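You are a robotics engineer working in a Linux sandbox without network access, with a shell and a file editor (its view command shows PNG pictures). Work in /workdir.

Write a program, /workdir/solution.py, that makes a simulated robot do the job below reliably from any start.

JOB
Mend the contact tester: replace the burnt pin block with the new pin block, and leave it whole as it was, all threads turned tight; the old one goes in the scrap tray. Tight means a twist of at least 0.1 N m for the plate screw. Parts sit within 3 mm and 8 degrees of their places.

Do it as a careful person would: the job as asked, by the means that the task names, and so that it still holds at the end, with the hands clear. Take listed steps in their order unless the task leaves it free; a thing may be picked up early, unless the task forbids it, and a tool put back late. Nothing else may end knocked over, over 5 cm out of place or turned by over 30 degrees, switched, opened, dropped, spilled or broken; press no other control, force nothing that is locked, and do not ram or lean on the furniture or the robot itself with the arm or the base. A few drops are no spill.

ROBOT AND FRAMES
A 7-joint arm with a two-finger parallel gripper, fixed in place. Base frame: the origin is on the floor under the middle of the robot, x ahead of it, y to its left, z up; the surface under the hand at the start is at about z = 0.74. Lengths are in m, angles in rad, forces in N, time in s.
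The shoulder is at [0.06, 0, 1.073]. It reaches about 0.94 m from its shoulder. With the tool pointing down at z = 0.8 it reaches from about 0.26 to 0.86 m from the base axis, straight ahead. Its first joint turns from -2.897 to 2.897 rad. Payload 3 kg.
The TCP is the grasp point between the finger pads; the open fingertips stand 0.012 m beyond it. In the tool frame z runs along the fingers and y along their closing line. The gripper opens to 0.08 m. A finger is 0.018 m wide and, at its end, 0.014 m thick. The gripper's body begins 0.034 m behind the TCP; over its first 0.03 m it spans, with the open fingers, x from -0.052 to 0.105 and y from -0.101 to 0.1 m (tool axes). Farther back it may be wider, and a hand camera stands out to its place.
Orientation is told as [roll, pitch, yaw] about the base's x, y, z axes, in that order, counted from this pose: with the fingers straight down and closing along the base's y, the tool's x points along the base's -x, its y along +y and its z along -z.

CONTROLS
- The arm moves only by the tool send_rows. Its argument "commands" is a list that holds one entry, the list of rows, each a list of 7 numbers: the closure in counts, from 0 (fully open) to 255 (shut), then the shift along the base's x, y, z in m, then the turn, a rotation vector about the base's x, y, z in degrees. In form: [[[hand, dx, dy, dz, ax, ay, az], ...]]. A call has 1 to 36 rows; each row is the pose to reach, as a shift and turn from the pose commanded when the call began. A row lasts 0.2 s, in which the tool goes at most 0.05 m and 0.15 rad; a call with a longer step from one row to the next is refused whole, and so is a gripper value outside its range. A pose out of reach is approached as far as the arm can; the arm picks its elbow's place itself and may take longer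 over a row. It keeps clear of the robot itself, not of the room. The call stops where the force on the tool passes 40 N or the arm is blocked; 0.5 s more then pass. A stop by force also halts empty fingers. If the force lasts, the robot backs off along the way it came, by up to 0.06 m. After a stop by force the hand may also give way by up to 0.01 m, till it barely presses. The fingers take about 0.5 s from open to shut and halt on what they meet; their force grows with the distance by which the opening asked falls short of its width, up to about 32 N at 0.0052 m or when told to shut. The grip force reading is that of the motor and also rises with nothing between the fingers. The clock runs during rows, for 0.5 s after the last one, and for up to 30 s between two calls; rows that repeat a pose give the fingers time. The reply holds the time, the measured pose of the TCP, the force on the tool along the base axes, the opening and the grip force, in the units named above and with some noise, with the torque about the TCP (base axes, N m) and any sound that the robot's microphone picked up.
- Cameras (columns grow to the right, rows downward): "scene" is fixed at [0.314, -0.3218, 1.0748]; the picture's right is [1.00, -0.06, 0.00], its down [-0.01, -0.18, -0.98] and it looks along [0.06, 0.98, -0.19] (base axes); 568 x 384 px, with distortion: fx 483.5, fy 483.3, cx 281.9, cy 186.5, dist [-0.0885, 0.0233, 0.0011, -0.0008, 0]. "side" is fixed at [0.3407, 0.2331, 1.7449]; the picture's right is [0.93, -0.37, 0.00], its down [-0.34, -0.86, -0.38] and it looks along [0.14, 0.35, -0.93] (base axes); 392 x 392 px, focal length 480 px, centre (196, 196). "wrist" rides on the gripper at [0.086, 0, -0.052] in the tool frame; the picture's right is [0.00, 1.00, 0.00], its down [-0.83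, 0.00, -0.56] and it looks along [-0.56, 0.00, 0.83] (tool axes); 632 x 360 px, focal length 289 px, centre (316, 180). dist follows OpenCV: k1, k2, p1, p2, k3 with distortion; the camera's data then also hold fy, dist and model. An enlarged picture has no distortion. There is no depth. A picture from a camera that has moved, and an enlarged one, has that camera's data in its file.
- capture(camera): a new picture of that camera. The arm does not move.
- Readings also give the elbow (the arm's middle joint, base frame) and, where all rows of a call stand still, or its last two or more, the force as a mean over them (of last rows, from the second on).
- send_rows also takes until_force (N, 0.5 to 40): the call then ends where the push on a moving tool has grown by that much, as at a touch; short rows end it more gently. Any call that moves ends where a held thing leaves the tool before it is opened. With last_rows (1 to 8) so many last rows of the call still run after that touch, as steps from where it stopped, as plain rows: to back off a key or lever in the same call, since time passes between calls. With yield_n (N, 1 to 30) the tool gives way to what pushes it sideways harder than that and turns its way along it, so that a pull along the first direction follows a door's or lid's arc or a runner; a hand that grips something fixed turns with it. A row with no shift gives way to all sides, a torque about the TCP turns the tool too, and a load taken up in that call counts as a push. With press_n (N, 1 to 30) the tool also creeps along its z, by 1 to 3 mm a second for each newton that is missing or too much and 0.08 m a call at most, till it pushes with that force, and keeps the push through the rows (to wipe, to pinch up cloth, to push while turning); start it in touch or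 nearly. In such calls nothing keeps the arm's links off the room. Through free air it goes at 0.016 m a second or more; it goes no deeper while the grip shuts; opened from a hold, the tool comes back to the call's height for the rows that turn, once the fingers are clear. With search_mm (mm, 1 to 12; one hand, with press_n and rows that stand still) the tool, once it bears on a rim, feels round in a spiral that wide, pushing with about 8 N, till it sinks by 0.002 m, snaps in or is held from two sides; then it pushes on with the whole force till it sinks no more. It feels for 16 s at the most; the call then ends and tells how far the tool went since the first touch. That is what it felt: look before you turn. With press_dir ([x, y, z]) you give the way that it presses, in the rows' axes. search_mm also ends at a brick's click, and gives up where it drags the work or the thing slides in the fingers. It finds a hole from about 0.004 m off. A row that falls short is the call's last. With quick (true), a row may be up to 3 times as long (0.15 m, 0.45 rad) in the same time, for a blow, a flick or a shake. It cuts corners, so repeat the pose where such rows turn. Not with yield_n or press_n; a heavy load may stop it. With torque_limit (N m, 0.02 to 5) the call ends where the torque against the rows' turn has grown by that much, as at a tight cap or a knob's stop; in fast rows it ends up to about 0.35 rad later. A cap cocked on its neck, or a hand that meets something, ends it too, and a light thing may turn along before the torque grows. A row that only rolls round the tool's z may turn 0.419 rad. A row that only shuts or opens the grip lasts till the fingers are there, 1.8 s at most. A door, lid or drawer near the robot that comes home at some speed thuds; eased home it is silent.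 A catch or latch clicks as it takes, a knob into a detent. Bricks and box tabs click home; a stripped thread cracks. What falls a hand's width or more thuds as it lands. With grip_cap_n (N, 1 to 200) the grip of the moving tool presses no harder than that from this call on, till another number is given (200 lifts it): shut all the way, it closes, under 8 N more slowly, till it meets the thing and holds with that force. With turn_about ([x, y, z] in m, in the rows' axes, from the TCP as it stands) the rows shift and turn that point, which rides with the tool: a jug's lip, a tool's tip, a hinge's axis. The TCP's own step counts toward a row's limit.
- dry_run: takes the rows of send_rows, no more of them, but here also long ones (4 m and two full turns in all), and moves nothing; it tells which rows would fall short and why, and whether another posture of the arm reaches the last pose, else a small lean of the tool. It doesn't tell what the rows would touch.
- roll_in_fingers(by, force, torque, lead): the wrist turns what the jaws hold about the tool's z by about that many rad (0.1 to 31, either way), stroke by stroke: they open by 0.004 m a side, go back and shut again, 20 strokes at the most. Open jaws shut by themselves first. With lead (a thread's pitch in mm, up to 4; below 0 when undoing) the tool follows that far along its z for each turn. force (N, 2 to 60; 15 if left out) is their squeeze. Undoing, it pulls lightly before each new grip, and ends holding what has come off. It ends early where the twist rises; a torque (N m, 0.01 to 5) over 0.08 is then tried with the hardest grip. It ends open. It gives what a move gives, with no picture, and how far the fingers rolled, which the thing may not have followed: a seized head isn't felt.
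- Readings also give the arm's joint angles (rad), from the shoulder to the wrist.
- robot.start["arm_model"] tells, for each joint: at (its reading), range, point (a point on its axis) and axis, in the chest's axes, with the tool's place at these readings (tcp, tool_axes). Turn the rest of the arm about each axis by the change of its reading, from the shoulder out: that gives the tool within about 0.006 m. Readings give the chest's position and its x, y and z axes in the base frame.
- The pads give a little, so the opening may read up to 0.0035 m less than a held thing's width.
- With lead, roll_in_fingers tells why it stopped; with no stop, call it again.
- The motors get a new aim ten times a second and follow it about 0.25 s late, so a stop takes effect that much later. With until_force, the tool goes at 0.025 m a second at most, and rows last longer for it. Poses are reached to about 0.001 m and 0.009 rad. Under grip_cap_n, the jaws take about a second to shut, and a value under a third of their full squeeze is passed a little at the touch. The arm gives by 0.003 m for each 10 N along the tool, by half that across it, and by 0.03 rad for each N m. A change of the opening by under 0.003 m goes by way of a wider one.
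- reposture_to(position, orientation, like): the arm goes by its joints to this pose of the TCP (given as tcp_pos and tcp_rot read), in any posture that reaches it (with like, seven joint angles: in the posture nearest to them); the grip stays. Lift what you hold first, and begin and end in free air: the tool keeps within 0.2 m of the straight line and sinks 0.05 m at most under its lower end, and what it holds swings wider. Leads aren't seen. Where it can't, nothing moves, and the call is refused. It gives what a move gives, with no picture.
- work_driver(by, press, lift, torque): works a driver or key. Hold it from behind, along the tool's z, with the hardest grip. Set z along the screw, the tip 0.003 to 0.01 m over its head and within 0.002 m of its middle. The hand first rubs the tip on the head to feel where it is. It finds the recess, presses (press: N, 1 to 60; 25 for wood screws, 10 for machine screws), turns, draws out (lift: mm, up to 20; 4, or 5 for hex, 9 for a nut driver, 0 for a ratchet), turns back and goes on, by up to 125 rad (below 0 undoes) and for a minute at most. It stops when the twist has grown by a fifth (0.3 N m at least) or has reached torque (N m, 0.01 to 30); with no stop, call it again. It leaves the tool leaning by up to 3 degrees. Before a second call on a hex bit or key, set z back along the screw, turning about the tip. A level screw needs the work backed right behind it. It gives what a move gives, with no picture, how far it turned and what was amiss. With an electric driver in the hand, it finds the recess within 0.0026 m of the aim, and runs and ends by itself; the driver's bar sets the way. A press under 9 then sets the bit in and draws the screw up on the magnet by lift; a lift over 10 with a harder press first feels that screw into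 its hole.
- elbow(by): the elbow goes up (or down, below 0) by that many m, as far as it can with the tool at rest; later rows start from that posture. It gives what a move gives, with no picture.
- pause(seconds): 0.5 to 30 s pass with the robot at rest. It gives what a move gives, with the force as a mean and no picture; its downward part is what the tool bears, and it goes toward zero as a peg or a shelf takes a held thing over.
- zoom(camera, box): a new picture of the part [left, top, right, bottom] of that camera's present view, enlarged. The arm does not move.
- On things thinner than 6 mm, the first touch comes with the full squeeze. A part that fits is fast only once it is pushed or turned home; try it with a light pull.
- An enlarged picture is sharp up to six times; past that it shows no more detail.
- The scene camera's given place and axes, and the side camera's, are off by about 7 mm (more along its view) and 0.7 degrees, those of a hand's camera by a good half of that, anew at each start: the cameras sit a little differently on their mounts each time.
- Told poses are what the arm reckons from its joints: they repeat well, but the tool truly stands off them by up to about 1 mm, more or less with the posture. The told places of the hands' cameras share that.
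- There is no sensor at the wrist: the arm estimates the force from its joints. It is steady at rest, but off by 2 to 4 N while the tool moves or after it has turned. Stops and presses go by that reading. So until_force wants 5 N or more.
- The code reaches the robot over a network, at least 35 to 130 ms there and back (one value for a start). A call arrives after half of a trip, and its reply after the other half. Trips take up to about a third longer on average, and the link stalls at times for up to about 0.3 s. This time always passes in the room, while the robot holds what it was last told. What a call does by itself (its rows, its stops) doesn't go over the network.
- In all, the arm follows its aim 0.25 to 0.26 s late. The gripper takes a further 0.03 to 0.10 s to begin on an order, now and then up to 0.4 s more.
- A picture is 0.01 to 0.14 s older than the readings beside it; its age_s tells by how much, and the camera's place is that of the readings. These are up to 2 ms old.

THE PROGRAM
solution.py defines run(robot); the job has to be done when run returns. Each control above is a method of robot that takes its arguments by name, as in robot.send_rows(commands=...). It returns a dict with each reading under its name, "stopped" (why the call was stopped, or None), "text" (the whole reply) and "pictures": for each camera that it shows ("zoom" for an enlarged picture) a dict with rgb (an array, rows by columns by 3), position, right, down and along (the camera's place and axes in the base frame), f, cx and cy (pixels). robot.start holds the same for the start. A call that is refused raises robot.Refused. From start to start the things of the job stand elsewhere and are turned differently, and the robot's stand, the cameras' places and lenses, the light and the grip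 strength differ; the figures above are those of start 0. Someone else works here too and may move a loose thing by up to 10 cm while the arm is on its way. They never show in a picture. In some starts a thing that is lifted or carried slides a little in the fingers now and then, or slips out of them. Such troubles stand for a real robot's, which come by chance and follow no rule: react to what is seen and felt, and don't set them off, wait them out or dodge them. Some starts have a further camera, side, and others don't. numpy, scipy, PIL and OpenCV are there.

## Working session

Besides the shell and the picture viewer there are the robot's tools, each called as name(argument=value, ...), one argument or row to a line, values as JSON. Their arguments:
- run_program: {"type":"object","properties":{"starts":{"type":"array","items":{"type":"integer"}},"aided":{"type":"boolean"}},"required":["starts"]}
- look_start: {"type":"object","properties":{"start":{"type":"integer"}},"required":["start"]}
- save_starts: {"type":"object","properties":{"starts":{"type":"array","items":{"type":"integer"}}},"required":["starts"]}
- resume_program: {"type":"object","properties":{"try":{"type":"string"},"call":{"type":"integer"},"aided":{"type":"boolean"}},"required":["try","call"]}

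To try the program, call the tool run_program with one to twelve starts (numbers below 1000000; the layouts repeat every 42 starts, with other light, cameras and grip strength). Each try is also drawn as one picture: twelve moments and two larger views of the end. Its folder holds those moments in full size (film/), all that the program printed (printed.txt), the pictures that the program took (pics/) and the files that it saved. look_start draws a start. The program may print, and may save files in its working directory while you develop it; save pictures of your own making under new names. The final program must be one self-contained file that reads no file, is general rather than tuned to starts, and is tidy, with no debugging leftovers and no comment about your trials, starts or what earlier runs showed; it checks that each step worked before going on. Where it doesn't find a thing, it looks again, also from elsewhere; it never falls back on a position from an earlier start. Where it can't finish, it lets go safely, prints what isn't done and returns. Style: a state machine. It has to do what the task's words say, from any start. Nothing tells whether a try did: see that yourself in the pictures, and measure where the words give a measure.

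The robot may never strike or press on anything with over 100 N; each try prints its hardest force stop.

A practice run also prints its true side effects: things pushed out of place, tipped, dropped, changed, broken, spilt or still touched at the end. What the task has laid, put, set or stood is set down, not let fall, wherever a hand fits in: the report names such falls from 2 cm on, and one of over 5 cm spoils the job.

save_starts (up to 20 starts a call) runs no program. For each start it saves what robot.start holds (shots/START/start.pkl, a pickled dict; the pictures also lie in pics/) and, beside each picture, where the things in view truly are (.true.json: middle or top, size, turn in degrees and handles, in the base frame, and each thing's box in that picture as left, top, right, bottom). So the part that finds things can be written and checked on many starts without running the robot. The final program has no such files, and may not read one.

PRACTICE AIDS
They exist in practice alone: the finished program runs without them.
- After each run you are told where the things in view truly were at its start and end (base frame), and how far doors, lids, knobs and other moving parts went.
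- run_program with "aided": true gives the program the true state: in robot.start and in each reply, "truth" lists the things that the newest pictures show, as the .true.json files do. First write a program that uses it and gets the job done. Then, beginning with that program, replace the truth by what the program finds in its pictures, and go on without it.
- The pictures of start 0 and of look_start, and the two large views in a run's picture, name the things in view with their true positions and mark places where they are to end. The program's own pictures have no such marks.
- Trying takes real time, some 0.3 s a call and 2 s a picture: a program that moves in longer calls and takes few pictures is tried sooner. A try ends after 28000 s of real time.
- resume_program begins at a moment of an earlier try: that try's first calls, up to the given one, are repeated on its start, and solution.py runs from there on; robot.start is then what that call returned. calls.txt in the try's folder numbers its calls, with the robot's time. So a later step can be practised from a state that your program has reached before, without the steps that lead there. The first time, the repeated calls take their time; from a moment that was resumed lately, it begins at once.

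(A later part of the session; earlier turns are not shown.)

```bash
cd /workdir; cat src/60_pilot.py src/65_lookout.py src/70_handler.py
```

```text
# ---------------------------------------------------------------- keeping clear

HOVER = 0.06
# A manner in which the open fingers come round a thing: their play, the room round them in mm, its
# cost, and how far aside they come down, so that in shutting they sweep the thing along the table.
Manner = namedtuple("Manner", "play room cost aside")
CENTRED = [Manner(14 * MM, 5, 0.0, 0), Manner(8 * MM, 2.5, 0.6, 0), Manner(5 * MM, 0.5, 1.8, 0)]
SWEEPING = [Manner((8 + 2 * abs(aside)) * MM, 1.5, 1.5, aside * MM) for aside in (12, -12, 24, -24)]


class Pilot:
    """Chooses hand poses and ways between them that are in reach and touch nothing."""

    MARGIN = 12 * MM

    def __init__(self, scene, arm):
        self.scene, self.arm = scene, arm

    def clearance(self, pose, opening, room, *but):
        points, need = hand_spheres(round(opening / MM), room)
        return (self.scene.room(apply(pose, points), *but) - need).min()

    def leeway(self, pose, opening, *but):
        """The clearance of the hand together with what it holds."""
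        held = self.arm.held
        least = self.clearance(pose, opening, 1, held)
        if held:
            least = min(least, self.scene.room(apply(pose @ self.arm.hold, held.shape.skin(6 * MM)), held, *but).min())
        return least

    def can_lower(self, pose, opening, room, *but):
        """Whether the hand can come straight down to a pose."""
        return (all(in_reach(raised(pose, height), 2 * MM) for height in (0, HOVER))
                and all(self.clearance(raised(pose, HOVER * share), opening, room, *but) > -0.5 * MM
                        for share in (0, 0.3, 0.6, 1)))

    def can_close(self, pose, width, thing):
        return self.clearance(pose, width + 2 * MM, 0, thing) > 0

    @staticmethod
    def strain(pose):
        """The cost of a hand pose: little for a turned wrist, more for a stretched arm, most for a wrist bent back."""
        bearing = bearing_of(place_of(pose))
        stretched = sum(not in_reach(pose, spare * MM) for spare in (8, 16))
        bent_back = (turn(z=-bearing) @ pose)[0, 2] > 0.85
        return 0.12 * abs(hand_yaw(pose) - bearing - 15 * DEG) + 0.3 * stretched + 3 * bent_back

    def release_cost(self, thing, pose, width):
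        for play, room, cost, _ in CENTRED if self.can_close(pose, width, thing) else ():
            if self.can_lower(pose, width + play, room, thing):
                return cost / 2 + self.strain(pose), width + play
        return np.inf, None

    def choose_goal(self, thing, grasp, width, goals):
        """The cost, the index and the opening to let go with, for the best of the goals."""
        best = np.inf, None, None
        for index, (cost, goal) in enumerate(goals):
            if cost + self.strain(goal @ grasp) < best[0]:
                extra, opening = self.release_cost(thing, goal @ grasp, width)
                if cost + extra < best[0]:
                    best = cost + extra, index, opening
        return best

    def options(self, thing, pose):
        """The ways to come at a thing from above, the cheapest first: cost, grasp, width and manner."""
        slides = thing.lowest(pose) < TABLE + 3 * MM
        options = [(cost + manner.cost + self.strain(pose @ grasp), grasp @ shift(y=manner.aside), width, manner)
                   for cost, grasp, width in thing.grasps if tilt_of(pose @ grasp @ DOWN) < 50 * DEG
                   for manner in CENTRED + SWEEPING * bool(slides) if width + manner.play < WIDEST + MM]
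        return sorted(options, key=lambda option: option[0])

    def serves(self, thing, hand, width, manner, *but):
        return self.can_lower(hand, width + manner.play, manner.room, *but) and self.can_close(hand, width, thing)

    def can_take(self, thing, pose):
        """Whether the fingers could get at a thing that lay in this pose."""
        return any(self.serves(thing, pose @ grasp, width, manner, thing)
                   for _, grasp, width, manner in self.options(thing, pose))

    def choose_grasp(self, thing, goals):
        """The grasp, its width and the opening to come with that best serve one of the goals."""
        least, best, weighed = np.inf, None, []
        for cost, grasp, width, manner in self.options(thing, thing.pose):
            if cost + min(extra for extra, _ in goals) >= least:
                break
            hold = thing.centred(grasp)
            known = any(np.allclose(hold, other) for other in weighed)
            if not known and self.serves(thing, thing.pose @ grasp, width, manner):
                weighed.append(hold)
                cost += self.choose_goal(thing, hold, width, goals)[0]
                if cost < least:
                    least, best = cost, (grasp, width, width + manner.play)
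        if best is None:
            raise Awkward(thing)
        return best

    def passable(self, waypoints, opening):
        """Whether a route is clear; near its ends it may be as tight as they are."""
        ends = [(place_of(end), self.leeway(end, opening) - 1.5 * MM) for end in (waypoints[0], waypoints[-1])]
        poses = []
        for start, end in zip(waypoints, waypoints[1:]):
            count = steps_between(start, end, 12 * MM, 6 * DEG)
            poses += between(start, end, np.arange(1, count + 1) / count)
        return all(map(in_reach, poses[2:])) and all(
            self.leeway(pose, opening) > min(self.MARGIN, *(leeway + 0.1 * norm((place_of(pose) - place)[:2])
                                                            for place, leeway in ends))
            for pose in poses)

    def travel(self, goal, gap=None):
        """Goes to a pose by the shortest clear route; an empty hand arrives opened to the gap."""
        arm = self.arm
        if gap is not None:
            arm.gap = min(arm.gap, gap)
        opening = arm.opening if arm.held else arm.gap
        if arm.miss(goal) > 2 * MM:
            route = next((route for route in self.routes(goal) if self.passable([arm.pose, *route], opening)), None)
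            if route is None or self.leeway(goal, opening) < -0.5 * MM:
                raise Setback("there is no clear way for the hand")
            arm.follow(route, 0.1 if arm.held else 0.18)
        if gap is not None and gap > arm.gap:
            arm.grip(gap)

    def routes(self, goal):
        yield [goal]
        start = self.arm.pose
        for height, back in sorted(product((0, 0.025, 0.05, 0.09, 0.14, 0.2, 0.27), (0, 0.04, 0.1, 0.2)), key=sum):
            top = max(start[2, 3], goal[2, 3]) + height
            corners = [drawn_in(raised(end, top - end[2, 3]), back) for end in (start, goal)
                       if back or top > end[2, 3]]
            yield [*corners, goal]

    def vantage(self, pose, opening):
        """A pose to look from: the one given, drawn in and raised as far as it needs."""
        for back, height in sorted(product(np.arange(0, 0.2, 0.015), np.arange(0, 0.2, 0.03)), key=sum):
            moved = drawn_in(raised(pose, height), back)
            if in_reach(moved, 8 * MM) and self.leeway(moved, opening) > self.MARGIN:
                return moved
        raise Setback("there is no place to look from")


# ---------------------------------------------------------------- looking for things

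NARROW = 2 * MM
# Places to look from, in the bench's frame: x, y, z, the yaw and the pitch, and the fingers' gap.
FRONT = (-0.2, 0, 0.43, 0, 10, WIDEST)
BACK = (-0.14, 0, 0.43, 0, 30, NARROW)
OVERVIEWS = (BACK, FRONT, (0, -0.1, 0.38, 90, 25, NARROW), (-0.16, 0.25, 0.38, 0, 22, NARROW),
             (-0.18, -0.25, 0.4, 0, 22, NARROW), (0, 0.12, 0.38, -75, 25, NARROW))


class Lookout:
    """Takes the camera to where it can see what is needed."""

    def __init__(self, scene, arm, eye, pilot):
        self.scene, self.arm, self.eye, self.pilot = scene, arm, eye, pilot

    def go(self, pose, gap):
        held = self.arm.held
        self.pilot.travel(self.pilot.vantage(pose, self.arm.opening if held else gap), None if held else gap)

    def overview(self, x, y, z, yaw, pitch, gap):
        self.go(self.scene.bench @ camera_pose((x, y, z), yaw * DEG, pitch * DEG), gap)
        return self.eye.wide()

    def face(self, place, yaw, pitch, distance):
        """Points the camera at a place."""
        pose = camera_pose(place, yaw, pitch)
        sight = camera_pose(place, yaw, pitch - 4 * DEG) @ CAMERA
        self.go(shift(*-distance * sight[:3, 2]) @ pose, WIDEST)

    def confirm(self, thing, pose):
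        """Takes a close look at where a thing should be. Tells whether it is there."""
        view = self.eye.close(thing.box(20 * MM, pose))
        found = self.scene.refind(view, thing, pose)
        if found.support > thing.sure:
            thing.pose = found.pose
        return found.support > thing.sure

    def views_round(self, place, span, distance):
        """Pictures of a place from three sides."""
        views = []
        for yaw in (-50 * DEG, 30 * DEG, 120 * DEG):
            self.face(place, yaw_of(self.scene.bench) + yaw, 32 * DEG, distance)
            views.append(self.eye.close(place + np.array(list(product((-span, span), repeat=3))) * [1, 1, 0.5]))
        return views

    def measure(self, thing, pose):
        """Measures a loose part's pose in full, starting from a guess. Tells whether it is there."""
        size = thing.shape.radius
        views = self.views_round(apply(pose, thing.core), size + 10 * MM, 0.15 + size)
        support, pose = self.scene.right_way_round(views, thing, pose)
        if support < thing.sure or not self.scene.is_possible(thing, pose):
            return False
        pose = raised(pose, max(0, TABLE - thing.lowest(pose)))
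        thing.pose = pose @ turn(z=np.arctan2(-pose[2, 0], pose[2, 1])) if thing.period <= DEG else pose
        return True

    def hunt(self, thing, centre, span):
        found = Hunt(self.scene, self.views_round(centre, span, min(0.3, 0.14 + 2 * span)), thing).run(centre, span)
        return found.support > LIKELY and self.measure(thing, found.pose)

    def spot(self, thing, view):
        for found in self.scene.find(view, thing)[:3]:
            if self.confirm(thing, found.pose) and (not thing.grasps or self.measure(thing, thing.pose)):
                return True
            thing.pose = None
        return False

    def search(self, thing):
        """Looks for a thing round its last place or from here, then from one place after another."""
        thing.lose()
        if thing.grasps and thing.last_place is not None:
            near = self.hunt(thing, np.array([*thing.last_place[:2], TABLE + 0.04]), 0.1 + thing.shape.radius / 2)
        else:
            near = self.spot(thing, self.eye.wide())
        if not (near or any(self.spot(thing, self.overview(*place)) for place in OVERVIEWS)):
            raise Setback(f"the {thing.name} is not to be seen")

    def know(self, *things):
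        for thing in things:
            if thing is not None and thing.pose is None:
                self.search(thing)

    def still_there(self, thing):
        """Locates a thing anew. Tells whether it was about where it was thought to be."""
        before = thing.pose
        if before is None or not self.confirm(thing, before):
            self.search(thing)
        if before is None:
            return False
        turned = yaw_of(inv(before) @ thing.pose)
        alike = thing.pose @ turn(z=wrap(turned, thing.period) - turned)
        if norm(thing.box(0, alike) - thing.box(0, before)).max() > 8 * MM:
            return False
        thing.pose = alike
        return True

    def check_hold(self):
        """Measures how the held thing sits in the fingers."""
        arm, thing = self.arm, self.arm.held
        view = self.eye.close(thing.box(12 * MM))
        freedom, screens = slack(1, 0.2, 1, 0.2, 1.5, 0.2), self.scene.bodies(thing)
        near = fit([view], thing.shape, thing.pose, freedom, screens, arm.pose)
        pitches = spread(21 * DEG, np.clip(2 * MM / thing.shape.radius, DEG, 3 * DEG))
        offsets = grid(12 * MM, 12 * MM, MM)[:, [0, 2, 1]] @ arm.pose[:3, :3].T
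        found = best_of([Fit(view.support(thing.shape, near, screens) + 0.06, near), self.scene.best_fit(
            view, thing, [arm.pose @ turn(y=pitch) @ arm.hold for pitch in pitches], offsets, MM, freedom, arm.pose)])
        if found.support > LIKELY:
            arm.hold, thing.pose = inv(arm.pose) @ found.pose, found.pose

    def free_spots(self, thing):
        """Goals on bare table, near where the thing is now. A small thing let go of aslant rocks to rest."""
        scene = self.scene
        view = self.overview(*FRONT)
        taken = scene.clutter(view) | (norm(chroma(view.rgb) - view.tint) > 0.15)
        ground = grid(*(thing.shape.high[:2] + 25 * MM), 4 * MM)
        places = apply(scene.bench, grid(0.08, 0.3, 0.02) - [0.19, 0, 0])
        spots = []
        for place in sorted(places, key=lambda place: norm(place - place_of(thing.pose))):
            pose = flat(*place[:2], TABLE, yaw_of(scene.base.pose))
            pixels = view.project(apply(pose, ground))
            if view.shows(pixels).all() and not taken[view.index(pixels)].any() and scene.gaps(thing, pose).min() > 0.045:
                spots.append(pose)
                if len(spots) == 4:
                    break
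        if not spots:
            raise Setback(f"there is no free place for the {thing.name}")
        small = thing.shape.radius < 0.05
        yaws = np.arange(0, 2 * np.pi, np.pi / 4 if small else np.pi)
        rests = thing.rests + [thing.resting(turn(*axis)) for axis in np.eye(2) * 25 * DEG if small]
        goals = [(0.05 * rank + 3 * tilt_of(rest), spot @ turn(z=yaw) @ rest)
                 for rest, (rank, spot), yaw in product(sorted(rests, key=tilt_of), enumerate(spots), yaws)]
        # What stays lying is best set upright later if its top points to the left.
        return [(cost + 1 - goal[:3, 2] @ scene.bench[:3, 1], goal) for cost, goal in goals]

    def find_screw(self, side):
        """Looks for a fallen screw on either half of the tester, its own first, and then on the table."""
        screw = self.scene.screw
        for x in (side * 0.05, -side * 0.05):
            if self.hunt(screw, apply(self.scene.base.pose, (x, 0, NEST_Z * MM)), 0.055) and abs(screw.pose[2, 2]) < 0.5:
                return
        screw.pose = screw.last_place = None
        self.search(screw)

    def screw_head(self, side, pitch, offsets, freedom):
        """How far a screw's head is from its seat, as seen at a pitch; None if it is at none of the offsets."""
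        seat = self.scene.base.pose @ shift(side * POST_X * MM, 0, SCREW_Z * MM)
        head = Thing("screw head", HEAD, period=1)
        for yaw in (0, 30 * DEG):
            self.face(place_of(seat), yaw_of(self.scene.bench) + yaw, pitch, 0.16)
            view = self.eye.close(head.box(15 * MM, seat))
            found = self.scene.best_fit(view, head, [seat], offsets, 0.25 * MM, freedom)
            if found.support > LIKELY:
                return place_of(found.pose) - place_of(seat)
        return None

    def screw_lift(self, side):
        """How far a screw's head stands above the nest plate."""
        offset = self.screw_head(side, 60 * DEG, np.outer(np.arange(-1, 11, 0.25), [0, 0, MM]), slack(0.15, 0.15, 1))
        if offset is None:
            raise Setback("a plate screw is not to be seen")
        return offset[2]

    def screw_stray(self, side):
        """How far aside a loose screw's head stands; infinite if the screw is gone."""
        offsets = grid(9 * MM, 9 * MM, 0.5 * MM) + [0, 0, SCREW_TRAVEL * MM]
        offset = self.screw_head(side, 15 * DEG, offsets, slack(1, 1))
        return np.inf if offset is None else norm(offset[:2])


# ---------------------------------------------------------------- picking and placing

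class Handler:
    """Takes things up and sets them down. Goals are (cost, pose) pairs; the cheapest is preferred."""

    def __init__(self, scene, arm, pilot, lookout):
        self.scene, self.arm, self.pilot, self.lookout = scene, arm, pilot, lookout
        self.width = None

    def take(self, thing, goals):
        self.seize(thing, goals)
        self.lift(HOVER, level=tilt_of(thing.pose) < 25 * DEG)

    def seize(self, thing, goals):
        """Takes hold of a thing in a way that suits one of the goals."""
        for _ in range(4):
            grasp, width, opening = self.pilot.choose_grasp(thing, goals)
            self.pilot.travel(raised(thing.pose @ grasp, HOVER), opening)
            if self.lookout.still_there(thing):
                self.close_on(thing, grasp, width, opening)
                return
        raise Setback(f"the {thing.name} does not stay in one place")

    def close_on(self, thing, grasp, width, opening):
        arm, target = self.arm, thing.pose @ grasp
        self.pilot.travel(raised(target, HOVER), opening)
        if not arm.feel(target) and arm.miss(target) > 2.5 * MM:
            raise Setback(f"the fingers met something on their way to the {thing.name}")
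        arm.grip(width - 7 * MM)
        if not width - 4 * MM < arm.opening < width + 2 * MM:
            arm.grip(opening)
            raise Setback(f"the fingers did not close on the {thing.name}")
        error = inv(arm.pose) @ target
        arm.held, self.width = thing, width
        arm.hold = shift(error[0, 3], 0, error[2, 3]) @ turn(y=rotvec(error)[1]) @ inv(thing.centred(grasp))

    def lift(self, height, level=False):
        """Lifts the hand; on the way it can set the held thing level."""
        arm, top = self.arm, raised(self.arm.aim, height)
        if level:
            even = flat(*place_of(top @ arm.hold), yaw_of(arm.held.pose)) @ inv(arm.hold)
            top = even if in_reach(even) else top
        force, loose = 14 if arm.held else 22, between(arm.aim, top, [min(1, 3 * MM / height)])[0]
        if not (arm.feel(loose, force) and arm.feel(top, force, creep=0)):
            raise Setback("something holds the hand down")

    def bring(self, site, goals):
        """Carries the held thing to over one of the goals, which are given in the site's frame."""
        arm = self.arm
        # Fingertips that have slid down past its foot have to let go of it a little higher.
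        goals = goals + [(cost + 3, raised(goal, 2 * MM)) for cost, goal in goals]
        for _ in range(4):
            frame = np.eye(4) if site is None else site.pose
            _, index, opening = self.pilot.choose_goal(arm.held, inv(arm.hold), self.width,
                                                       [(cost, frame @ goal) for cost, goal in goals])
            if index is None:
                raise Setback(f"the hand cannot bring the {arm.held.name} to its place")
            self.pilot.travel(raised(frame @ goals[index][1] @ inv(arm.hold), HOVER))
            if site in (None, self.scene.base):
                return frame @ goals[index][1], opening
            if self.lookout.still_there(site):
                return site.pose @ goals[index][1], opening
        raise Setback(f"the {site.name} does not stay in one place")

    def lower(self, goal, depth):
        """Lowers the held thing to a goal; over the last depth it slides onto or into something."""
        arm = self.arm
        for x, y in [(0, 0), (1.2, 0), (-1.2, 0), (0, 1.2), (0, -1.2)]:
            self.lookout.check_hold()
            hand = goal @ inv(arm.hold)
            hand = shift(*apply(turn(z=hand_yaw(hand)), [x * MM, y * MM, 0])) @ hand
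            above = raised(hand, depth + 4 * MM)
            self.pilot.travel(raised(hand, max(arm.pose[2, 3], above[2, 3]) - hand[2, 3]))
            if arm.feel(above, creep=0):
                arm.settle(above)
                if self.sink(hand, depth):
                    return
            self.lift(max(above[2, 3] - arm.pose[2, 3], 0) + 6 * MM)
        raise Setback(f"the {arm.held.name} does not go down to its place")

    def sink(self, hand, depth):
        """Goes down to a pose, past any snags in small circles. Tells whether it got there."""
        arm, end = self.arm, raised(hand, -1.5 * MM)
        arm.feel(end, 8, creep=depth + 8 * MM)
        left, before = arm.pose[2, 3] - hand[2, 3], np.inf
        while 1.8 * MM < left < min(before - MM, depth + MM):
            turns = enumerate(np.arange(left, 0, -0.4 * MM))
            arm.send([shift(*apply(turn(z=row * 60 * DEG), (MM, 0, height))) @ hand for row, height in turns],
                     until_force=15)
            arm.feel(end, 8, creep=depth + 8 * MM)
            left, before = arm.pose[2, 3] - hand[2, 3], left
        return left < (1.8 if depth else 3) * MM

    def rock(self, thing, poses):
        """Takes a thing through some poses close by, and sets it down in the last one."""
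        self.seize(thing, [(0.0, poses[-1])])
        for pose in poses[:-1]:
            self.arm.feel(pose @ inv(self.arm.hold), 12, creep=10 * MM)
        self.sink(poses[-1] @ inv(self.arm.hold), 5 * MM)
        self.let_go(self.width + 14 * MM)

    def let_go(self, opening):
        self.arm.held = None
        self.arm.grip(opening)
        self.lift(HOVER)

    def put(self, thing, site, goals, depth):
        """Moves a thing to one of the goals, which it gives back."""
        self.lookout.know(site, thing)
        if self.arm.held is not thing:
            self.take(thing, [(cost, goal if site is None else site.pose @ goal) for cost, goal in goals])
        goal, opening = self.bring(site, goals)
        self.lower(goal, depth)
        self.let_go(opening)
        return goal

    def move(self, thing, site, goals, depth=0.0):
        """Moves a thing to one of the goals. Tells whether it is then seen to lie there."""
        thing.pose = goal = self.put(thing, site, goals, depth)
        return self.lookout.still_there(thing) and (not depth or norm(place_of(thing.pose) - place_of(goal)) < 2.5 * MM)

    def park(self, thing):
        """Moves a thing to a free place on the table. Tells whether it is then seen to lie there."""
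        self.lookout.know(thing)
        return self.move(thing, None, self.lookout.free_spots(thing))

    def unload(self):
        """Sets the held thing, if there is one, down on whatever is under it."""
        arm = self.arm
        if arm.held:
            arm.feel(raised(arm.pose, TABLE - arm.held.lowest(arm.held.pose)), 8, creep=0.1)
            self.let_go(self.width + 8 * MM)
```

```bash
cd /workdir; cat src/80_driver.py
```

```text
# ---------------------------------------------------------------- the electric driver

class Screwdriver:
    """Works the electric driver, which runs while it is pressed down.

    A bar through its nose sets the way it turns: with the red end pushed in it undoes, with the
    green end pushed in it drives in. The green end points along the driver's x.
    """

    TOUCH, RUN = 5, 12
    TIGHT, STALLS = 0.2, 2
    START_TIME, FINISH_TIME = 0.7, 3.0
    RECESS, SEATED = 2.6 * MM, 2.5 * MM
    DEPTH = (RACK_TOP - RACK_FLOOR) * MM

    def __init__(self, scene, arm, eye, pilot, lookout, handler):
        self.scene, self.arm, self.eye = scene, arm, eye
        self.pilot, self.lookout, self.handler = pilot, lookout, handler
        self.thing = scene.driver
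        self.bar_out = self.first_yaw = None

    def upright(self, yaw):
        return flat(*apply(self.scene.rack.pose, (0, 0, RACK_FLOOR * MM)), yaw)

    def outward(self):
        """The yaw, square to the rack, at which the red end faces the robot."""
        rack = self.scene.rack.pose
        return bearing_of(place_of(rack)) + wrap(yaw_of(rack) - bearing_of(place_of(rack)), np.pi / 2)

    def locate(self):
        """Measures how the driver stands in its rack, and which end of its bar stands out."""
        scene, thing, views = self.scene, self.thing, []
        for yaw in (30 * DEG, -30 * DEG):
            self.lookout.face(apply(thing.pose, (0, 0, 0.125)), self.outward() + yaw, 58 * DEG, 0.25)
            views.append(self.eye.wide())
        rack = best_of(scene.refind(view, scene.rack, scene.rack.pose) for view in views)
        if rack.support < SURE:
            raise Setback("the driver rack is not where it was")
        scene.rack.pose = fit(views, RACK, rack.pose, ON_TABLE, scene.bodies(scene.rack))
        pivot = shift(*apply(scene.rack.pose, (0, 0, 0.04)))
        freedom = slack(1.5, 1.5, 0.3, 2, 2, 4)
        poses = [pivot @ turn(*lean) @ inv(pivot) @ self.upright(yaw_of(thing.pose))
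                 for lean in grid(5 * DEG, 5 * DEG, DEG)]
        for yaws in ([0], spread(45 * DEG, 5 * DEG)):
            found = scene.best_fit(views[-1], thing, [pose @ turn(z=yaw) for pose, yaw in product(poses, yaws)],
                                   np.zeros((1, 3)), 3 * MM, freedom, pivot)
            if found.support > SURE + 0.15:
                break
        if found.support < SURE:
            thing.lose()
            raise Setback("the electric driver is not in its rack")
        thing.pose = fit(views, DRIVER, found.pose, freedom, scene.bodies(thing), pivot, (12, 8, 5, 3, 2))
        self.read_bar(views)
        if self.first_yaw is None:
            self.first_yaw = yaw_of(thing.pose)

    def read_bar(self, views):
        thing = self.thing
        away = thing.pose @ turn(z=np.pi / 2 * round(wrap(self.outward() - yaw_of(thing.pose)) / (np.pi / 2)))
        self.bar_out = None
        if abs(wrap(yaw_of(away) - self.outward())) > 15 * DEG:
            return
        inner, outer = (np.median([chroma(view.rgb[view.index(view.project(apply(away, (-x * MM, y * MM, BAR_Z * MM))))])
                                   for view, y in product(views, (-1, 0, 1))], axis=0)[0] - self.eye.tint[0]
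                        for x in (BAR_IN - 1, BAR_OUT - 1))
        if -0.35 < inner < 0.6:
            thing.pose = away @ turn(z=np.pi / 2)
        else:
            near, far = ("red", "green") if inner > 0 else ("green", "red")
            thing.pose = away if near == "red" else away @ turn(z=np.pi)
            self.bar_out = near if outer / inner > 0.65 else far

    def in_rack(self, yaw):
        """Goals in the rack; the nearer to the yaw, the cheaper."""
        return [(8 * abs(short), self.upright(yaw + short)) for short in sorted(spread(np.pi, 7.5 * DEG), key=abs)]

    def grip(self, goals):
        grasp, width, opening = self.pilot.choose_grasp(self.thing, goals)
        self.handler.close_on(self.thing, grasp, width, opening + 10 * MM)

    def choose(self, goals):
        index = self.pilot.choose_goal(self.thing, inv(self.arm.hold), self.handler.width, goals)[1]
        if index is None:
            raise Setback("the hand cannot bring the electric driver to its place")
        return goals[index][1]

    def set_down(self, yaw):
        """With the shaft in the rack, turns the driver toward a yaw as far as it can and lets go."""
        arm, goal = self.arm, self.choose(self.in_rack(yaw))
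        for pose in (self.upright(yaw_of(self.thing.pose)), goal):
            if not arm.feel(raised(pose, 6 * MM) @ inv(arm.hold), 12, creep=0):
                raise Setback("the electric driver catches in its rack")
        arm.feel(raised(goal, 0.5 * MM) @ inv(arm.hold), 8, creep=7 * MM)
        arm.send([raised(arm.pose, MM)] * 2)
        self.handler.let_go(WIDEST)

    def turn_to(self, yaw):
        """Turns the driver in its rack, in as many strokes as the arm's reach calls for."""
        self.put_back(yaw)
        for _ in range(8):
            self.locate()
            if abs(wrap(yaw_of(self.thing.pose) - yaw)) < 9 * DEG:
                return
            self.grip(self.in_rack(yaw))
            self.set_down(yaw)
        raise Setback("the electric driver does not stay turned in its rack")

    def push_in(self, colour):
        """Pushes one end of the bar in with the shut fingers."""
        for reach in (31, 29, 29, None):
            self.turn_to(self.outward() + (colour == "green") * np.pi)
            if self.bar_out not in (colour, None):
                return
            if reach is None:
                raise Setback(f"the {colour} end of the driver's bar does not go in")
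            yaw = yaw_of(self.thing.pose) + (colour == "green") * np.pi
            frame = self.upright(yaw)
            _, y, z = apply(inv(frame) @ self.thing.pose, (0, 0, (BAR_Z - 1) * MM))
            away, near, home = (frame @ hand_pose((-x * MM, y, z), 0, 55 * DEG) for x in (75, 56, reach))
            self.pilot.travel(away, 0.0)
            self.arm.settle(near)
            self.arm.feel(home, 8, creep=12 * MM)
            self.arm.follow([away], 0.05)

    def over_screw(self, side):
        """Goals with the tip on the head of a tight screw."""
        head = apply(self.scene.base.pose, (side * POST_X * MM, 0, (SCREW_Z + SCREW_HEAD) * MM))
        return [(0.0, flat(*head, yaw)) for yaw in self.outward() + spread(np.pi, 15 * DEG)]

    def take(self, colour):
        """Takes the driver out of its rack, with that end of its bar pushed in."""
        if self.arm.held is not self.thing:
            self.push_in(colour)
            self.grip([(0.0, raised(self.thing.pose, 0.02))])
        if self.in_hole():
            start = raised(self.upright(yaw_of(self.thing.pose)), 6 * MM)
            if not self.arm.feel(start @ inv(self.arm.hold), 12):
                raise Setback("the electric driver catches in its rack")
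            self.handler.lift(self.DEPTH + 8 * MM)

    def in_hole(self):
        tip = apply(inv(self.scene.rack.pose), place_of(self.thing.pose))
        return norm(tip[:2]) < 10 * MM and tip[2] < (RACK_TOP - 10) * MM and tilt_of(self.thing.pose) < 12 * DEG

    def put_back(self, yaw):
        """Stands the driver in its rack, wherever it is now."""
        arm, thing = self.arm, self.thing
        self.lookout.know(thing)
        if not self.in_hole():
            goals = [(0.0, raised(goal, 0.02)) for _, goal in self.in_rack(yaw)]
            if arm.held is not thing:
                self.handler.take(thing, goals)
            goal = self.choose(goals)
            self.pilot.travel(raised(goal, HOVER) @ inv(arm.hold))
            self.handler.lower(raised(goal, self.DEPTH - 0.035), 0.015)
        if arm.held is thing:
            self.set_down(yaw)

    def engage(self, side, lift, attempt):
        """Sets the bit on a screw; later attempts try round the first. Gives the tight head's top."""
        arm = self.arm
        x, y = [(0, 0), (0, 0), (1.5, 0), (-1.5, 0), (0, 1.5), (0, -1.5)][attempt % 6]
        goal = self.choose(self.over_screw(side)) @ shift(x * MM, y * MM)
        self.pilot.travel(raised(goal, 0.025) @ inv(arm.hold))
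        self.lookout.check_hold()
        arm.settle(raised(goal, (SCREW_TRAVEL + 4) * MM) @ inv(arm.hold))
        arm.feel(raised(goal, lift + MM) @ inv(arm.hold), 8, creep=10 * MM)
        arm.press(self.TOUCH, 6)
        return goal

    def tip_height(self, goal):
        """How far the screw's head stands up, if the bit is in its recess."""
        return self.thing.pose[2, 3] - goal[2, 3] + self.RECESS

    def ease_off(self):
        self.arm.send([raised(self.arm.aim, 4 * MM)] * 2)

    def undo(self, side, lift, attempt):
        arm, goal = self.arm, self.engage(side, lift, attempt)
        heights = [self.tip_height(goal)]
        while len(heights) < 12 and (len(heights) < 3 or abs(heights[-1] - heights[-2]) > 0.15 * MM):
            arm.press(self.RUN, 5)
            heights.append(self.tip_height(goal))
        self.ease_off()
        self.handler.lift(5 * MM)
        arm.follow([drawn_in(raised(arm.pose, MM), 12 * MM)], 0.02)
        self.handler.lift(15 * MM)
        if heights[-1] < (SCREW_TRAVEL - 2) * MM:
            raise Setback("the screw did not come up")

    def drive(self, start):
        """Runs the driver for 4 s, turning along a little to feel the twist. Tells whether it ran freely."""
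        aim, tip = self.arm.aim, place_of(self.thing.pose)
        start, yaw = raised(start, aim[2, 3] - start[2, 3]), yaw_of(aim @ inv(start))
        return self.arm.send([swung(start, tip, yaw - 0.1 * DEG * row) for row in range(1, 21)],
                             press_n=self.RUN, press_dir=[0, 0, -1], torque_limit=self.TIGHT)

    def tighten(self, side, lift, attempt):
        """Drives a screw down, and on for a while, till the twist of a tight screw stalls the driver."""
        arm, goal = self.arm, self.engage(side, lift, attempt)
        start, height, stalls, finishing = arm.aim, self.tip_height(goal), 0, 0.0
        for _ in range(14):
            before, began = height, arm.clock
            stalled, height = not self.drive(start), self.tip_height(goal)
            if before < self.SEATED:
                stalls += stalled
                finishing += arm.clock - began - self.START_TIME
            tight = stalls >= self.STALLS and finishing > self.FINISH_TIME
            if tight or not stalled and height > max(self.SEATED, before - MM):
                break
        self.ease_off()
        self.handler.lift(25 * MM)
        if not tight:
            raise Setback("the screw did not come tight" if height < self.SEATED else "the screw did not go down")


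class Rake:
    """Uses the held driver's tip to push a part that the fingers cannot get at."""

    def __init__(self, scene, arm, pilot, handler):
        self.scene, self.arm, self.pilot, self.handler = scene, arm, pilot, handler

    def ways_out(self, part, frame):
        """Shifts along a frame's axes after which the part could be taken, the short ones first."""
        for way in sorted(grid(0.08, 0.08, 0.01), key=lambda way: np.abs(way).sum())[1:]:
            pose = shift(*frame[:3, :3] @ way) @ part.pose
            if self.scene.gaps(part, pose).min() > 6 * MM and self.pilot.can_take(part, pose):
                yield way

    def strokes(self, part):
        """Pushes toward open ground, each as the tip's start and the part's travel."""
        middle, size = part.middle(), max(part.shape.radius, 20 * MM)
        level = next(axis for axis in part.pose[:3, :3].T if abs(axis[2]) < 0.6)
        frame = flat(*middle[:2], part.lowest(part.pose) + 4 * MM, np.arctan2(level[1], level[0]))
        half = np.abs(apply(inv(frame), part.box(0))).max(0)
        holes = [apply(part.pose, (*hole, part.core[2])) for hole in sorted(part.shape.holes, key=norm)
                 if abs(part.pose[2, 2]) > 0.6]
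        for way in self.ways_out(part, frame):
            for leg in sorted(np.diag(np.clip(way, -size, size))[way != 0], key=norm, reverse=True):
                travel = frame[:3, :3] @ leg
                if all(self.scene.gaps(part, shift(*travel * share) @ part.pose).min() > 0 for share in (0.3, 0.6, 1)):
                    for start in [apply(frame, -unit(leg) * (half + 7 * MM)), *holes]:
                        yield start, travel

    def hand_for(self, part, tip, travel):
        """A hand pose from which the tip can make a stroke, if there is one."""
        for lean, yaw in product(np.arange(0, 35, 10) * DEG, spread(np.pi, 30 * DEG)):
            hand = flat(*tip, bearing_of(tip)) @ turn(y=-lean) @ turn(z=yaw) @ inv(self.arm.hold)
            poses = [raised(shift(*travel * share) @ hand, height) for share, height in product((0, 0.5, 1), (0, HOVER))]
            if all(in_reach(pose, 10 * MM) and self.pilot.leeway(pose, self.arm.opening, part) > MM for pose in poses):
                return hand
        return None

    def push(self, part):
        arm = self.arm
        for tip, travel in self.strokes(part):
            stroke = travel + 4 * MM * unit(travel)
            hand = self.hand_for(part, tip, stroke)
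            if hand is not None:
                self.pilot.travel(raised(hand, HOVER))
                arm.feel(hand, 8, creep=25 * MM)
                part.pose = shift(*travel) @ part.pose
                arm.feel(shift(*stroke) @ arm.aim, 10, creep=20 * MM)
                self.handler.lift(HOVER)
                return
        raise Setback(f"there is no way to get at the {part.name}")
```

```bash
cd /workdir; cat src/90_job.py
```

```text
# ---------------------------------------------------------------- the job

class State(Enum):
    """The job's states in their order, then the detours. Each is run by Job's method of that name."""

    FIND_TESTER = "find the tester"
    MAP_TABLE = "find the tools and the tray"
    CALIBRATE = "measure the tester closely"
    FIND_NEW_BLOCK = "find the new pin block"
    UNDO_SCREWS = "undo the plate screws"
    STOW_DRIVER = "stand the driver in its rack"
    CHECK_LOOSE = "see that the screws are loose"
    SET_TO_DRIVE = "set the driver to drive in"
    TAKE_APART = "take off the nest plate, the spacers and the keeper plate"
    SCRAP_BURNT_BLOCK = "put the burnt pin block in the scrap tray"
    PUT_TOGETHER = "fit the new pin block, the keeper plate, the spacers and the nest plate"
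    CHECK_SCREWS = "see that the screws stand in their threads"
    TIGHTEN_SCREWS = "tighten the plate screws"
    RETURN_DRIVER = "put the driver back as it stood"
    INSPECT = "inspect the work"
    DONE = "done"
    RAKE_PART = "push a part out into the open"
    STOW_RAKE = "put the driver away and look at the pushed part"
    TURN_PART = "set a part down the right way"
    FETCH_SCREW = "put a fallen screw back into the nest plate"
    RIGHT_SCREWS = "let leaning screws hang straight again"


STAGES = list(State)[:list(State).index(State.DONE)]


class Job:
    """The state machine. A state gives the next one; after a setback it is entered again."""

    TRIES, MOST_STEPS = 6, 70
    SIDES = (1, -1)

    def __init__(self, robot):
        self.robot = robot
        self.scene = scene = Scene()
        self.arm = arm = Arm(robot)
        self.eye = Eye(robot, arm)
        self.pilot = Pilot(scene, arm)
        self.lookout = Lookout(scene, arm, self.eye, self.pilot)
        self.handler = Handler(scene, arm, self.pilot, self.lookout)
        self.driver = Screwdriver(scene, arm, self.eye, self.pilot, self.lookout, self.handler)
        self.rake = Rake(scene, arm, self.pilot, self.handler)
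        self.views = []
        self.stage, self.awkward, self.setbacks = State.FIND_TESTER, None, 0
        self.tight_heads, self.lifts = {}, dict.fromkeys(self.SIDES, 0.0)
        self.to_undo, self.to_tighten, self.amiss = list(self.SIDES), list(self.SIDES), []
        self.to_remove = [scene.nest, *scene.spacers, scene.keeper]
        self.to_fit = [scene.fresh, scene.keeper, *scene.spacers, scene.nest]

    def run(self):
        state = self.stage
        for _ in range(self.MOST_STEPS):
            state = self.step(state)
            if state is State.DONE:
                print("The contact tester is mended.")
                return
            if self.setbacks == self.TRIES:
                break
        self.give_up()

    def step(self, state):
        if state in STAGES:
            self.stage = state
        try:
            if self.setbacks:
                self.back_off()
            state, self.setbacks = getattr(self, state.name.lower())(), 0
        except (Setback, self.robot.Refused) as trouble:
            print(f"Trying to {state.value}: {trouble}.")
            self.setbacks += 1
            if isinstance(trouble, Awkward) and trouble.thing is not self.scene.driver:
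                self.awkward = trouble.thing
                handy = state in STAGES and self.pilot.can_take(self.awkward, self.awkward.pose)
                return State.TURN_PART if handy else State.RAKE_PART
        return state

    def back_off(self):
        if self.pilot.leeway(self.arm.pose, self.arm.opening) < 3 * MM:
            self.arm.feel(raised(self.arm.pose, HOVER), 12, creep=0)

    def put_away(self):
        if self.arm.held is self.scene.driver:
            self.driver.put_back(self.driver.first_yaw)
        elif self.arm.held:
            self.handler.park(self.arm.held)

    def give_up(self):
        """Lets go as safely as it can, and tells what is left undone."""
        for way in (self.back_off, self.put_away, self.handler.unload):
            with suppress(Setback, self.robot.Refused):
                way()
        print("Not done:", "; ".join(state.value for state in STAGES[STAGES.index(self.stage):]) + ".")

    def measure_lifts(self):
        self.lifts = {side: self.lookout.screw_lift(side) - self.tight_heads[side] for side in self.SIDES}

    def is_scrapped(self):
        x, y, z = np.abs(apply(inv(self.scene.tray.pose), self.scene.burnt.middle())) / MM
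        return x < 35 and y < 28 and z < 24

    def align(self, view, reaches, sideways=0):
        """Fits the tester and the camera's mount to all the pictures so far.

        The mount may give sideways only once there are pictures from different sides.
        """
        self.views.append(view)
        self.scene.set_tester(fit(self.views, WHOLE_TESTER, self.scene.base.pose, slack(20, 20, 3, 0, 0, 5),
                                  reaches=reaches, mount=slack(sideways, 5, 5, 0.6, 0.6, 0.6)))
        self.eye.mount = inv(view.told) @ view.pose

    def start_afresh(self):
        self.lookout.overview(*FRONT)
        self.eye.mount = np.eye(4)
        for thing in self.scene.things:
            thing.pose = None
        return State.FIND_TESTER

    # The states

    def find_tester(self):
        tester = Thing("tester", WHOLE_TESTER, "blue", core=(0, 0, SCREW_Z))
        blue = self.eye.coloured_places(tester.colour, TABLE + tester.core[2])
        bearing = bearing_of(np.median([*blue[norm(blue - SHOULDER) < REACH], place_of(self.arm.pose)], axis=0))
        place = apply(flat(*SHOULDER, bearing), (0.45 - 0.02 * self.setbacks, 0, 0.11))
        for yaw, pitch in [(0, 28), (35, 40), (-35, 40), (75, 45), (-75, 45)]:
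            self.lookout.go(camera_pose(place, bearing + yaw * DEG, pitch * DEG), WIDEST)
            view = self.eye.wide()
            found = best_of(self.scene.find(view, tester, slack(10, 10, 8, 0, 0, 6)))
            if found.support > SURE:
                self.scene.set_tester(found.pose)
                self.views = [view]
                return State.MAP_TABLE
        raise Setback("the tester is not to be seen")

    def map_table(self):
        scene = self.scene
        front = self.lookout.overview(*FRONT)
        self.align(front, (12, 8, 5, 3, 2))
        bare = front.project(apply(scene.bench, grid(0.1, 0.3, 0.02) - [0.2, 0, 0]))
        self.eye.tint = chroma(np.median(front.rgb[front.index(bare)], axis=0))
        for place in OVERVIEWS:
            view = self.lookout.overview(*place)
            self.align(view, (12, 8, 5, 3, 2))
            if scene.rack.pose is None:
                scene.rack.pose = best_of(scene.find(view, Thing("rack", FULL_RACK, "red", core=(0, 0, 172)))).pose
            if scene.rack.pose is not None:
                scene.driver.pose = self.driver.upright(self.driver.outward())
                for thing in (scene.tray, scene.leaflet, scene.stand):
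                    if thing.pose is None:
                        thing.pose = best_of(scene.find(view, thing)).pose
                if scene.leaflet.pose is not None:
                    break
        if scene.rack.pose is None:
            raise Setback("the electric driver is not to be seen")
        return State.CALIBRATE

    def calibrate(self):
        scene = self.scene
        if self.setbacks:
            return self.start_afresh()
        for yaw, pitch, distance in [(-50, 34, 0.18), (0, 59, 0.19), (0, 34, 0.16), (90, 15, 0.18), (125, 34, 0.19)]:
            middle = apply(scene.base.pose, (0, 0, POST_TOP * MM))
            self.lookout.face(middle, yaw_of(scene.bench) + yaw * DEG, pitch * DEG, distance)
            self.align(self.eye.close(scene.nest.box(10 * MM)), (24, 16, 10, 6, 3, 2), sideways=5)
        supports = [view.support(WHOLE_TESTER, scene.base.pose, ()) for view in self.views[1:]]
        if np.median(supports) < SURE or min(supports) < LIKELY:
            raise Setback("the pictures of the tester do not agree")
        self.tight_heads = {side: self.lookout.screw_lift(side) for side in self.SIDES}
        return State.FIND_NEW_BLOCK

    def find_new_block(self):
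        scene = self.scene
        view = self.lookout.overview(*BACK)
        for thing in (scene.rack, scene.leaflet, scene.stand):
            found = NO_FIT if thing.pose is None else scene.refind(view, thing, thing.pose)
            if found.support > LIKELY:
                thing.pose = found.pose
        scene.driver.pose = self.driver.upright(self.driver.outward())
        self.lookout.still_there(scene.tray)
        self.lookout.search(scene.fresh)
        return State.UNDO_SCREWS

    def undo_screws(self):
        side = self.to_undo[0]
        self.driver.take("red")
        self.driver.undo(side, self.lifts[side], self.setbacks)
        self.to_undo.pop(0)
        return State.UNDO_SCREWS if self.to_undo else State.STOW_DRIVER

    def stow_driver(self):
        self.driver.put_back(self.driver.outward() + np.pi)
        return State.CHECK_LOOSE

    def check_loose(self):
        self.measure_lifts()
        self.to_undo = [side for side in self.SIDES if self.lifts[side] < (SCREW_TRAVEL - 1.2) * MM]
        return State.UNDO_SCREWS if self.to_undo else State.SET_TO_DRIVE

    def set_to_drive(self):
        self.driver.push_in("green")
        return State.TAKE_APART

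    def take_apart(self):
        part = self.to_remove[0]
        if not self.handler.park(part):
            raise Setback(f"the {part.name} is not where it was set down")
        self.to_remove.pop(0)
        return State.TAKE_APART if self.to_remove else State.SCRAP_BURNT_BLOCK

    def scrap_burnt_block(self):
        burnt, tray = self.scene.burnt, self.scene.tray
        goals = [(3 * tilt_of(rest), flat(0, 0, TRAY_FLOOR * MM, yaw * DEG) @ rest)
                 for rest, yaw in product(burnt.rests, range(0, 360, 30))]
        try:
            self.handler.move(burnt, tray, goals)
        except Awkward:
            if not self.is_scrapped():
                raise
        if not self.is_scrapped():
            raise Setback("the burnt pin block is not in the tray")
        return State.PUT_TOGETHER if self.to_fit else State.INSPECT

    def put_together(self):
        scene, part = self.scene, self.to_fit[0]
        seat = scene.seats[part]
        ways_up = [seat, part.reversals(seat)[0]] if part in scene.spacers else [seat]
        goals = [(0.0, way @ turn(z=yaw)) for way in ways_up
                 for yaw in np.arange(0, 359 * DEG, max(part.period, 45 * DEG))]
        depth = 6 * MM if part is scene.fresh else (POST_TOP + 6 * (part is scene.nest)) * MM - seat[2, 3]
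        if not self.handler.move(part, scene.base, goals, depth):
            raise Setback(f"the {part.name} does not sit in its place")
        self.to_fit.pop(0)
        return State.PUT_TOGETHER if self.to_fit else State.CHECK_SCREWS

    def check_screws(self):
        strays = {side: self.lookout.screw_stray(side) for side in self.SIDES}
        self.amiss = [side for side in self.SIDES if strays[side] == np.inf]
        if self.amiss:
            return State.FETCH_SCREW
        self.amiss = [side for side in self.SIDES if strays[side] > 2.2 * MM]
        if not self.amiss:
            self.measure_lifts()
            self.amiss = [side for side in self.SIDES if self.lifts[side] > (SCREW_TRAVEL + 2.8) * MM]
        return State.RIGHT_SCREWS if self.amiss else State.TIGHTEN_SCREWS

    def tighten_screws(self):
        side = self.to_tighten[0]
        self.driver.take("green")
        self.driver.tighten(side, self.lifts[side], self.setbacks)
        self.to_tighten.pop(0)
        return State.TIGHTEN_SCREWS if self.to_tighten else State.RETURN_DRIVER

    def return_driver(self):
        self.driver.turn_to(self.driver.first_yaw)
        return State.INSPECT

    def inspect(self):
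        scene = self.scene
        self.measure_lifts()
        self.to_tighten = [side for side in self.SIDES if self.lifts[side] > 1.5 * MM]
        if self.to_tighten:
            return State.TIGHTEN_SCREWS
        self.lookout.know(scene.tray)
        self.lookout.face(scene.tray.middle(), yaw_of(scene.bench), 15 * DEG, 0.25)
        for thing in (scene.tray, scene.burnt):
            self.lookout.still_there(thing)
        if not self.is_scrapped():
            return State.SCRAP_BURNT_BLOCK
        self.lookout.overview(*FRONT)
        return State.DONE

    def rake_part(self):
        self.driver.take("green")
        self.rake.push(self.awkward)
        return State.STOW_RAKE

    def stow_rake(self):
        self.driver.put_back(self.driver.outward() + np.pi)
        if not self.lookout.measure(self.awkward, self.awkward.pose):
            self.awkward.lose()
        return self.stage

    def turn_part(self):
        self.handler.park(self.awkward)
        return self.stage

    def fetch_screw(self):
        scene, screw = self.scene, self.scene.screw
        seat = shift(self.amiss[0] * POST_X * MM, 0, (SCREW_Z + SCREW_TRAVEL - SHANK) * MM)
        if screw.pose is None:
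            self.lookout.find_screw(self.amiss[0])
        goals = [(0.1 * height, raised(seat, height * MM) @ turn(z=yaw))
                 for height, yaw in product((3.5, 6, 8.5), spread(np.pi, 15 * DEG))]
        self.handler.put(screw, scene.base, goals, 12 * MM)
        screw.lose()
        return self.stage

    def right_screws(self):
        """Lifts the nest plate only as far as a screw that its thread already holds allows."""
        nest = self.scene.nest
        seat = self.scene.base.pose @ self.scene.seats[nest]
        right, left = (13 * MM if side in self.amiss else 5 * MM for side in self.SIDES)
        tipped = raised(seat, (left + right) / 2) @ turn(y=(left - right) / (2 * POST_X * MM))
        if self.setbacks:
            self.to_fit = [nest]
            return State.PUT_TOGETHER
        self.handler.rock(nest, [raised(seat, 4.5 * MM), tipped, raised(seat, 4.5 * MM), seat])
        return self.stage


def run(robot):
    Job(robot).run()
```

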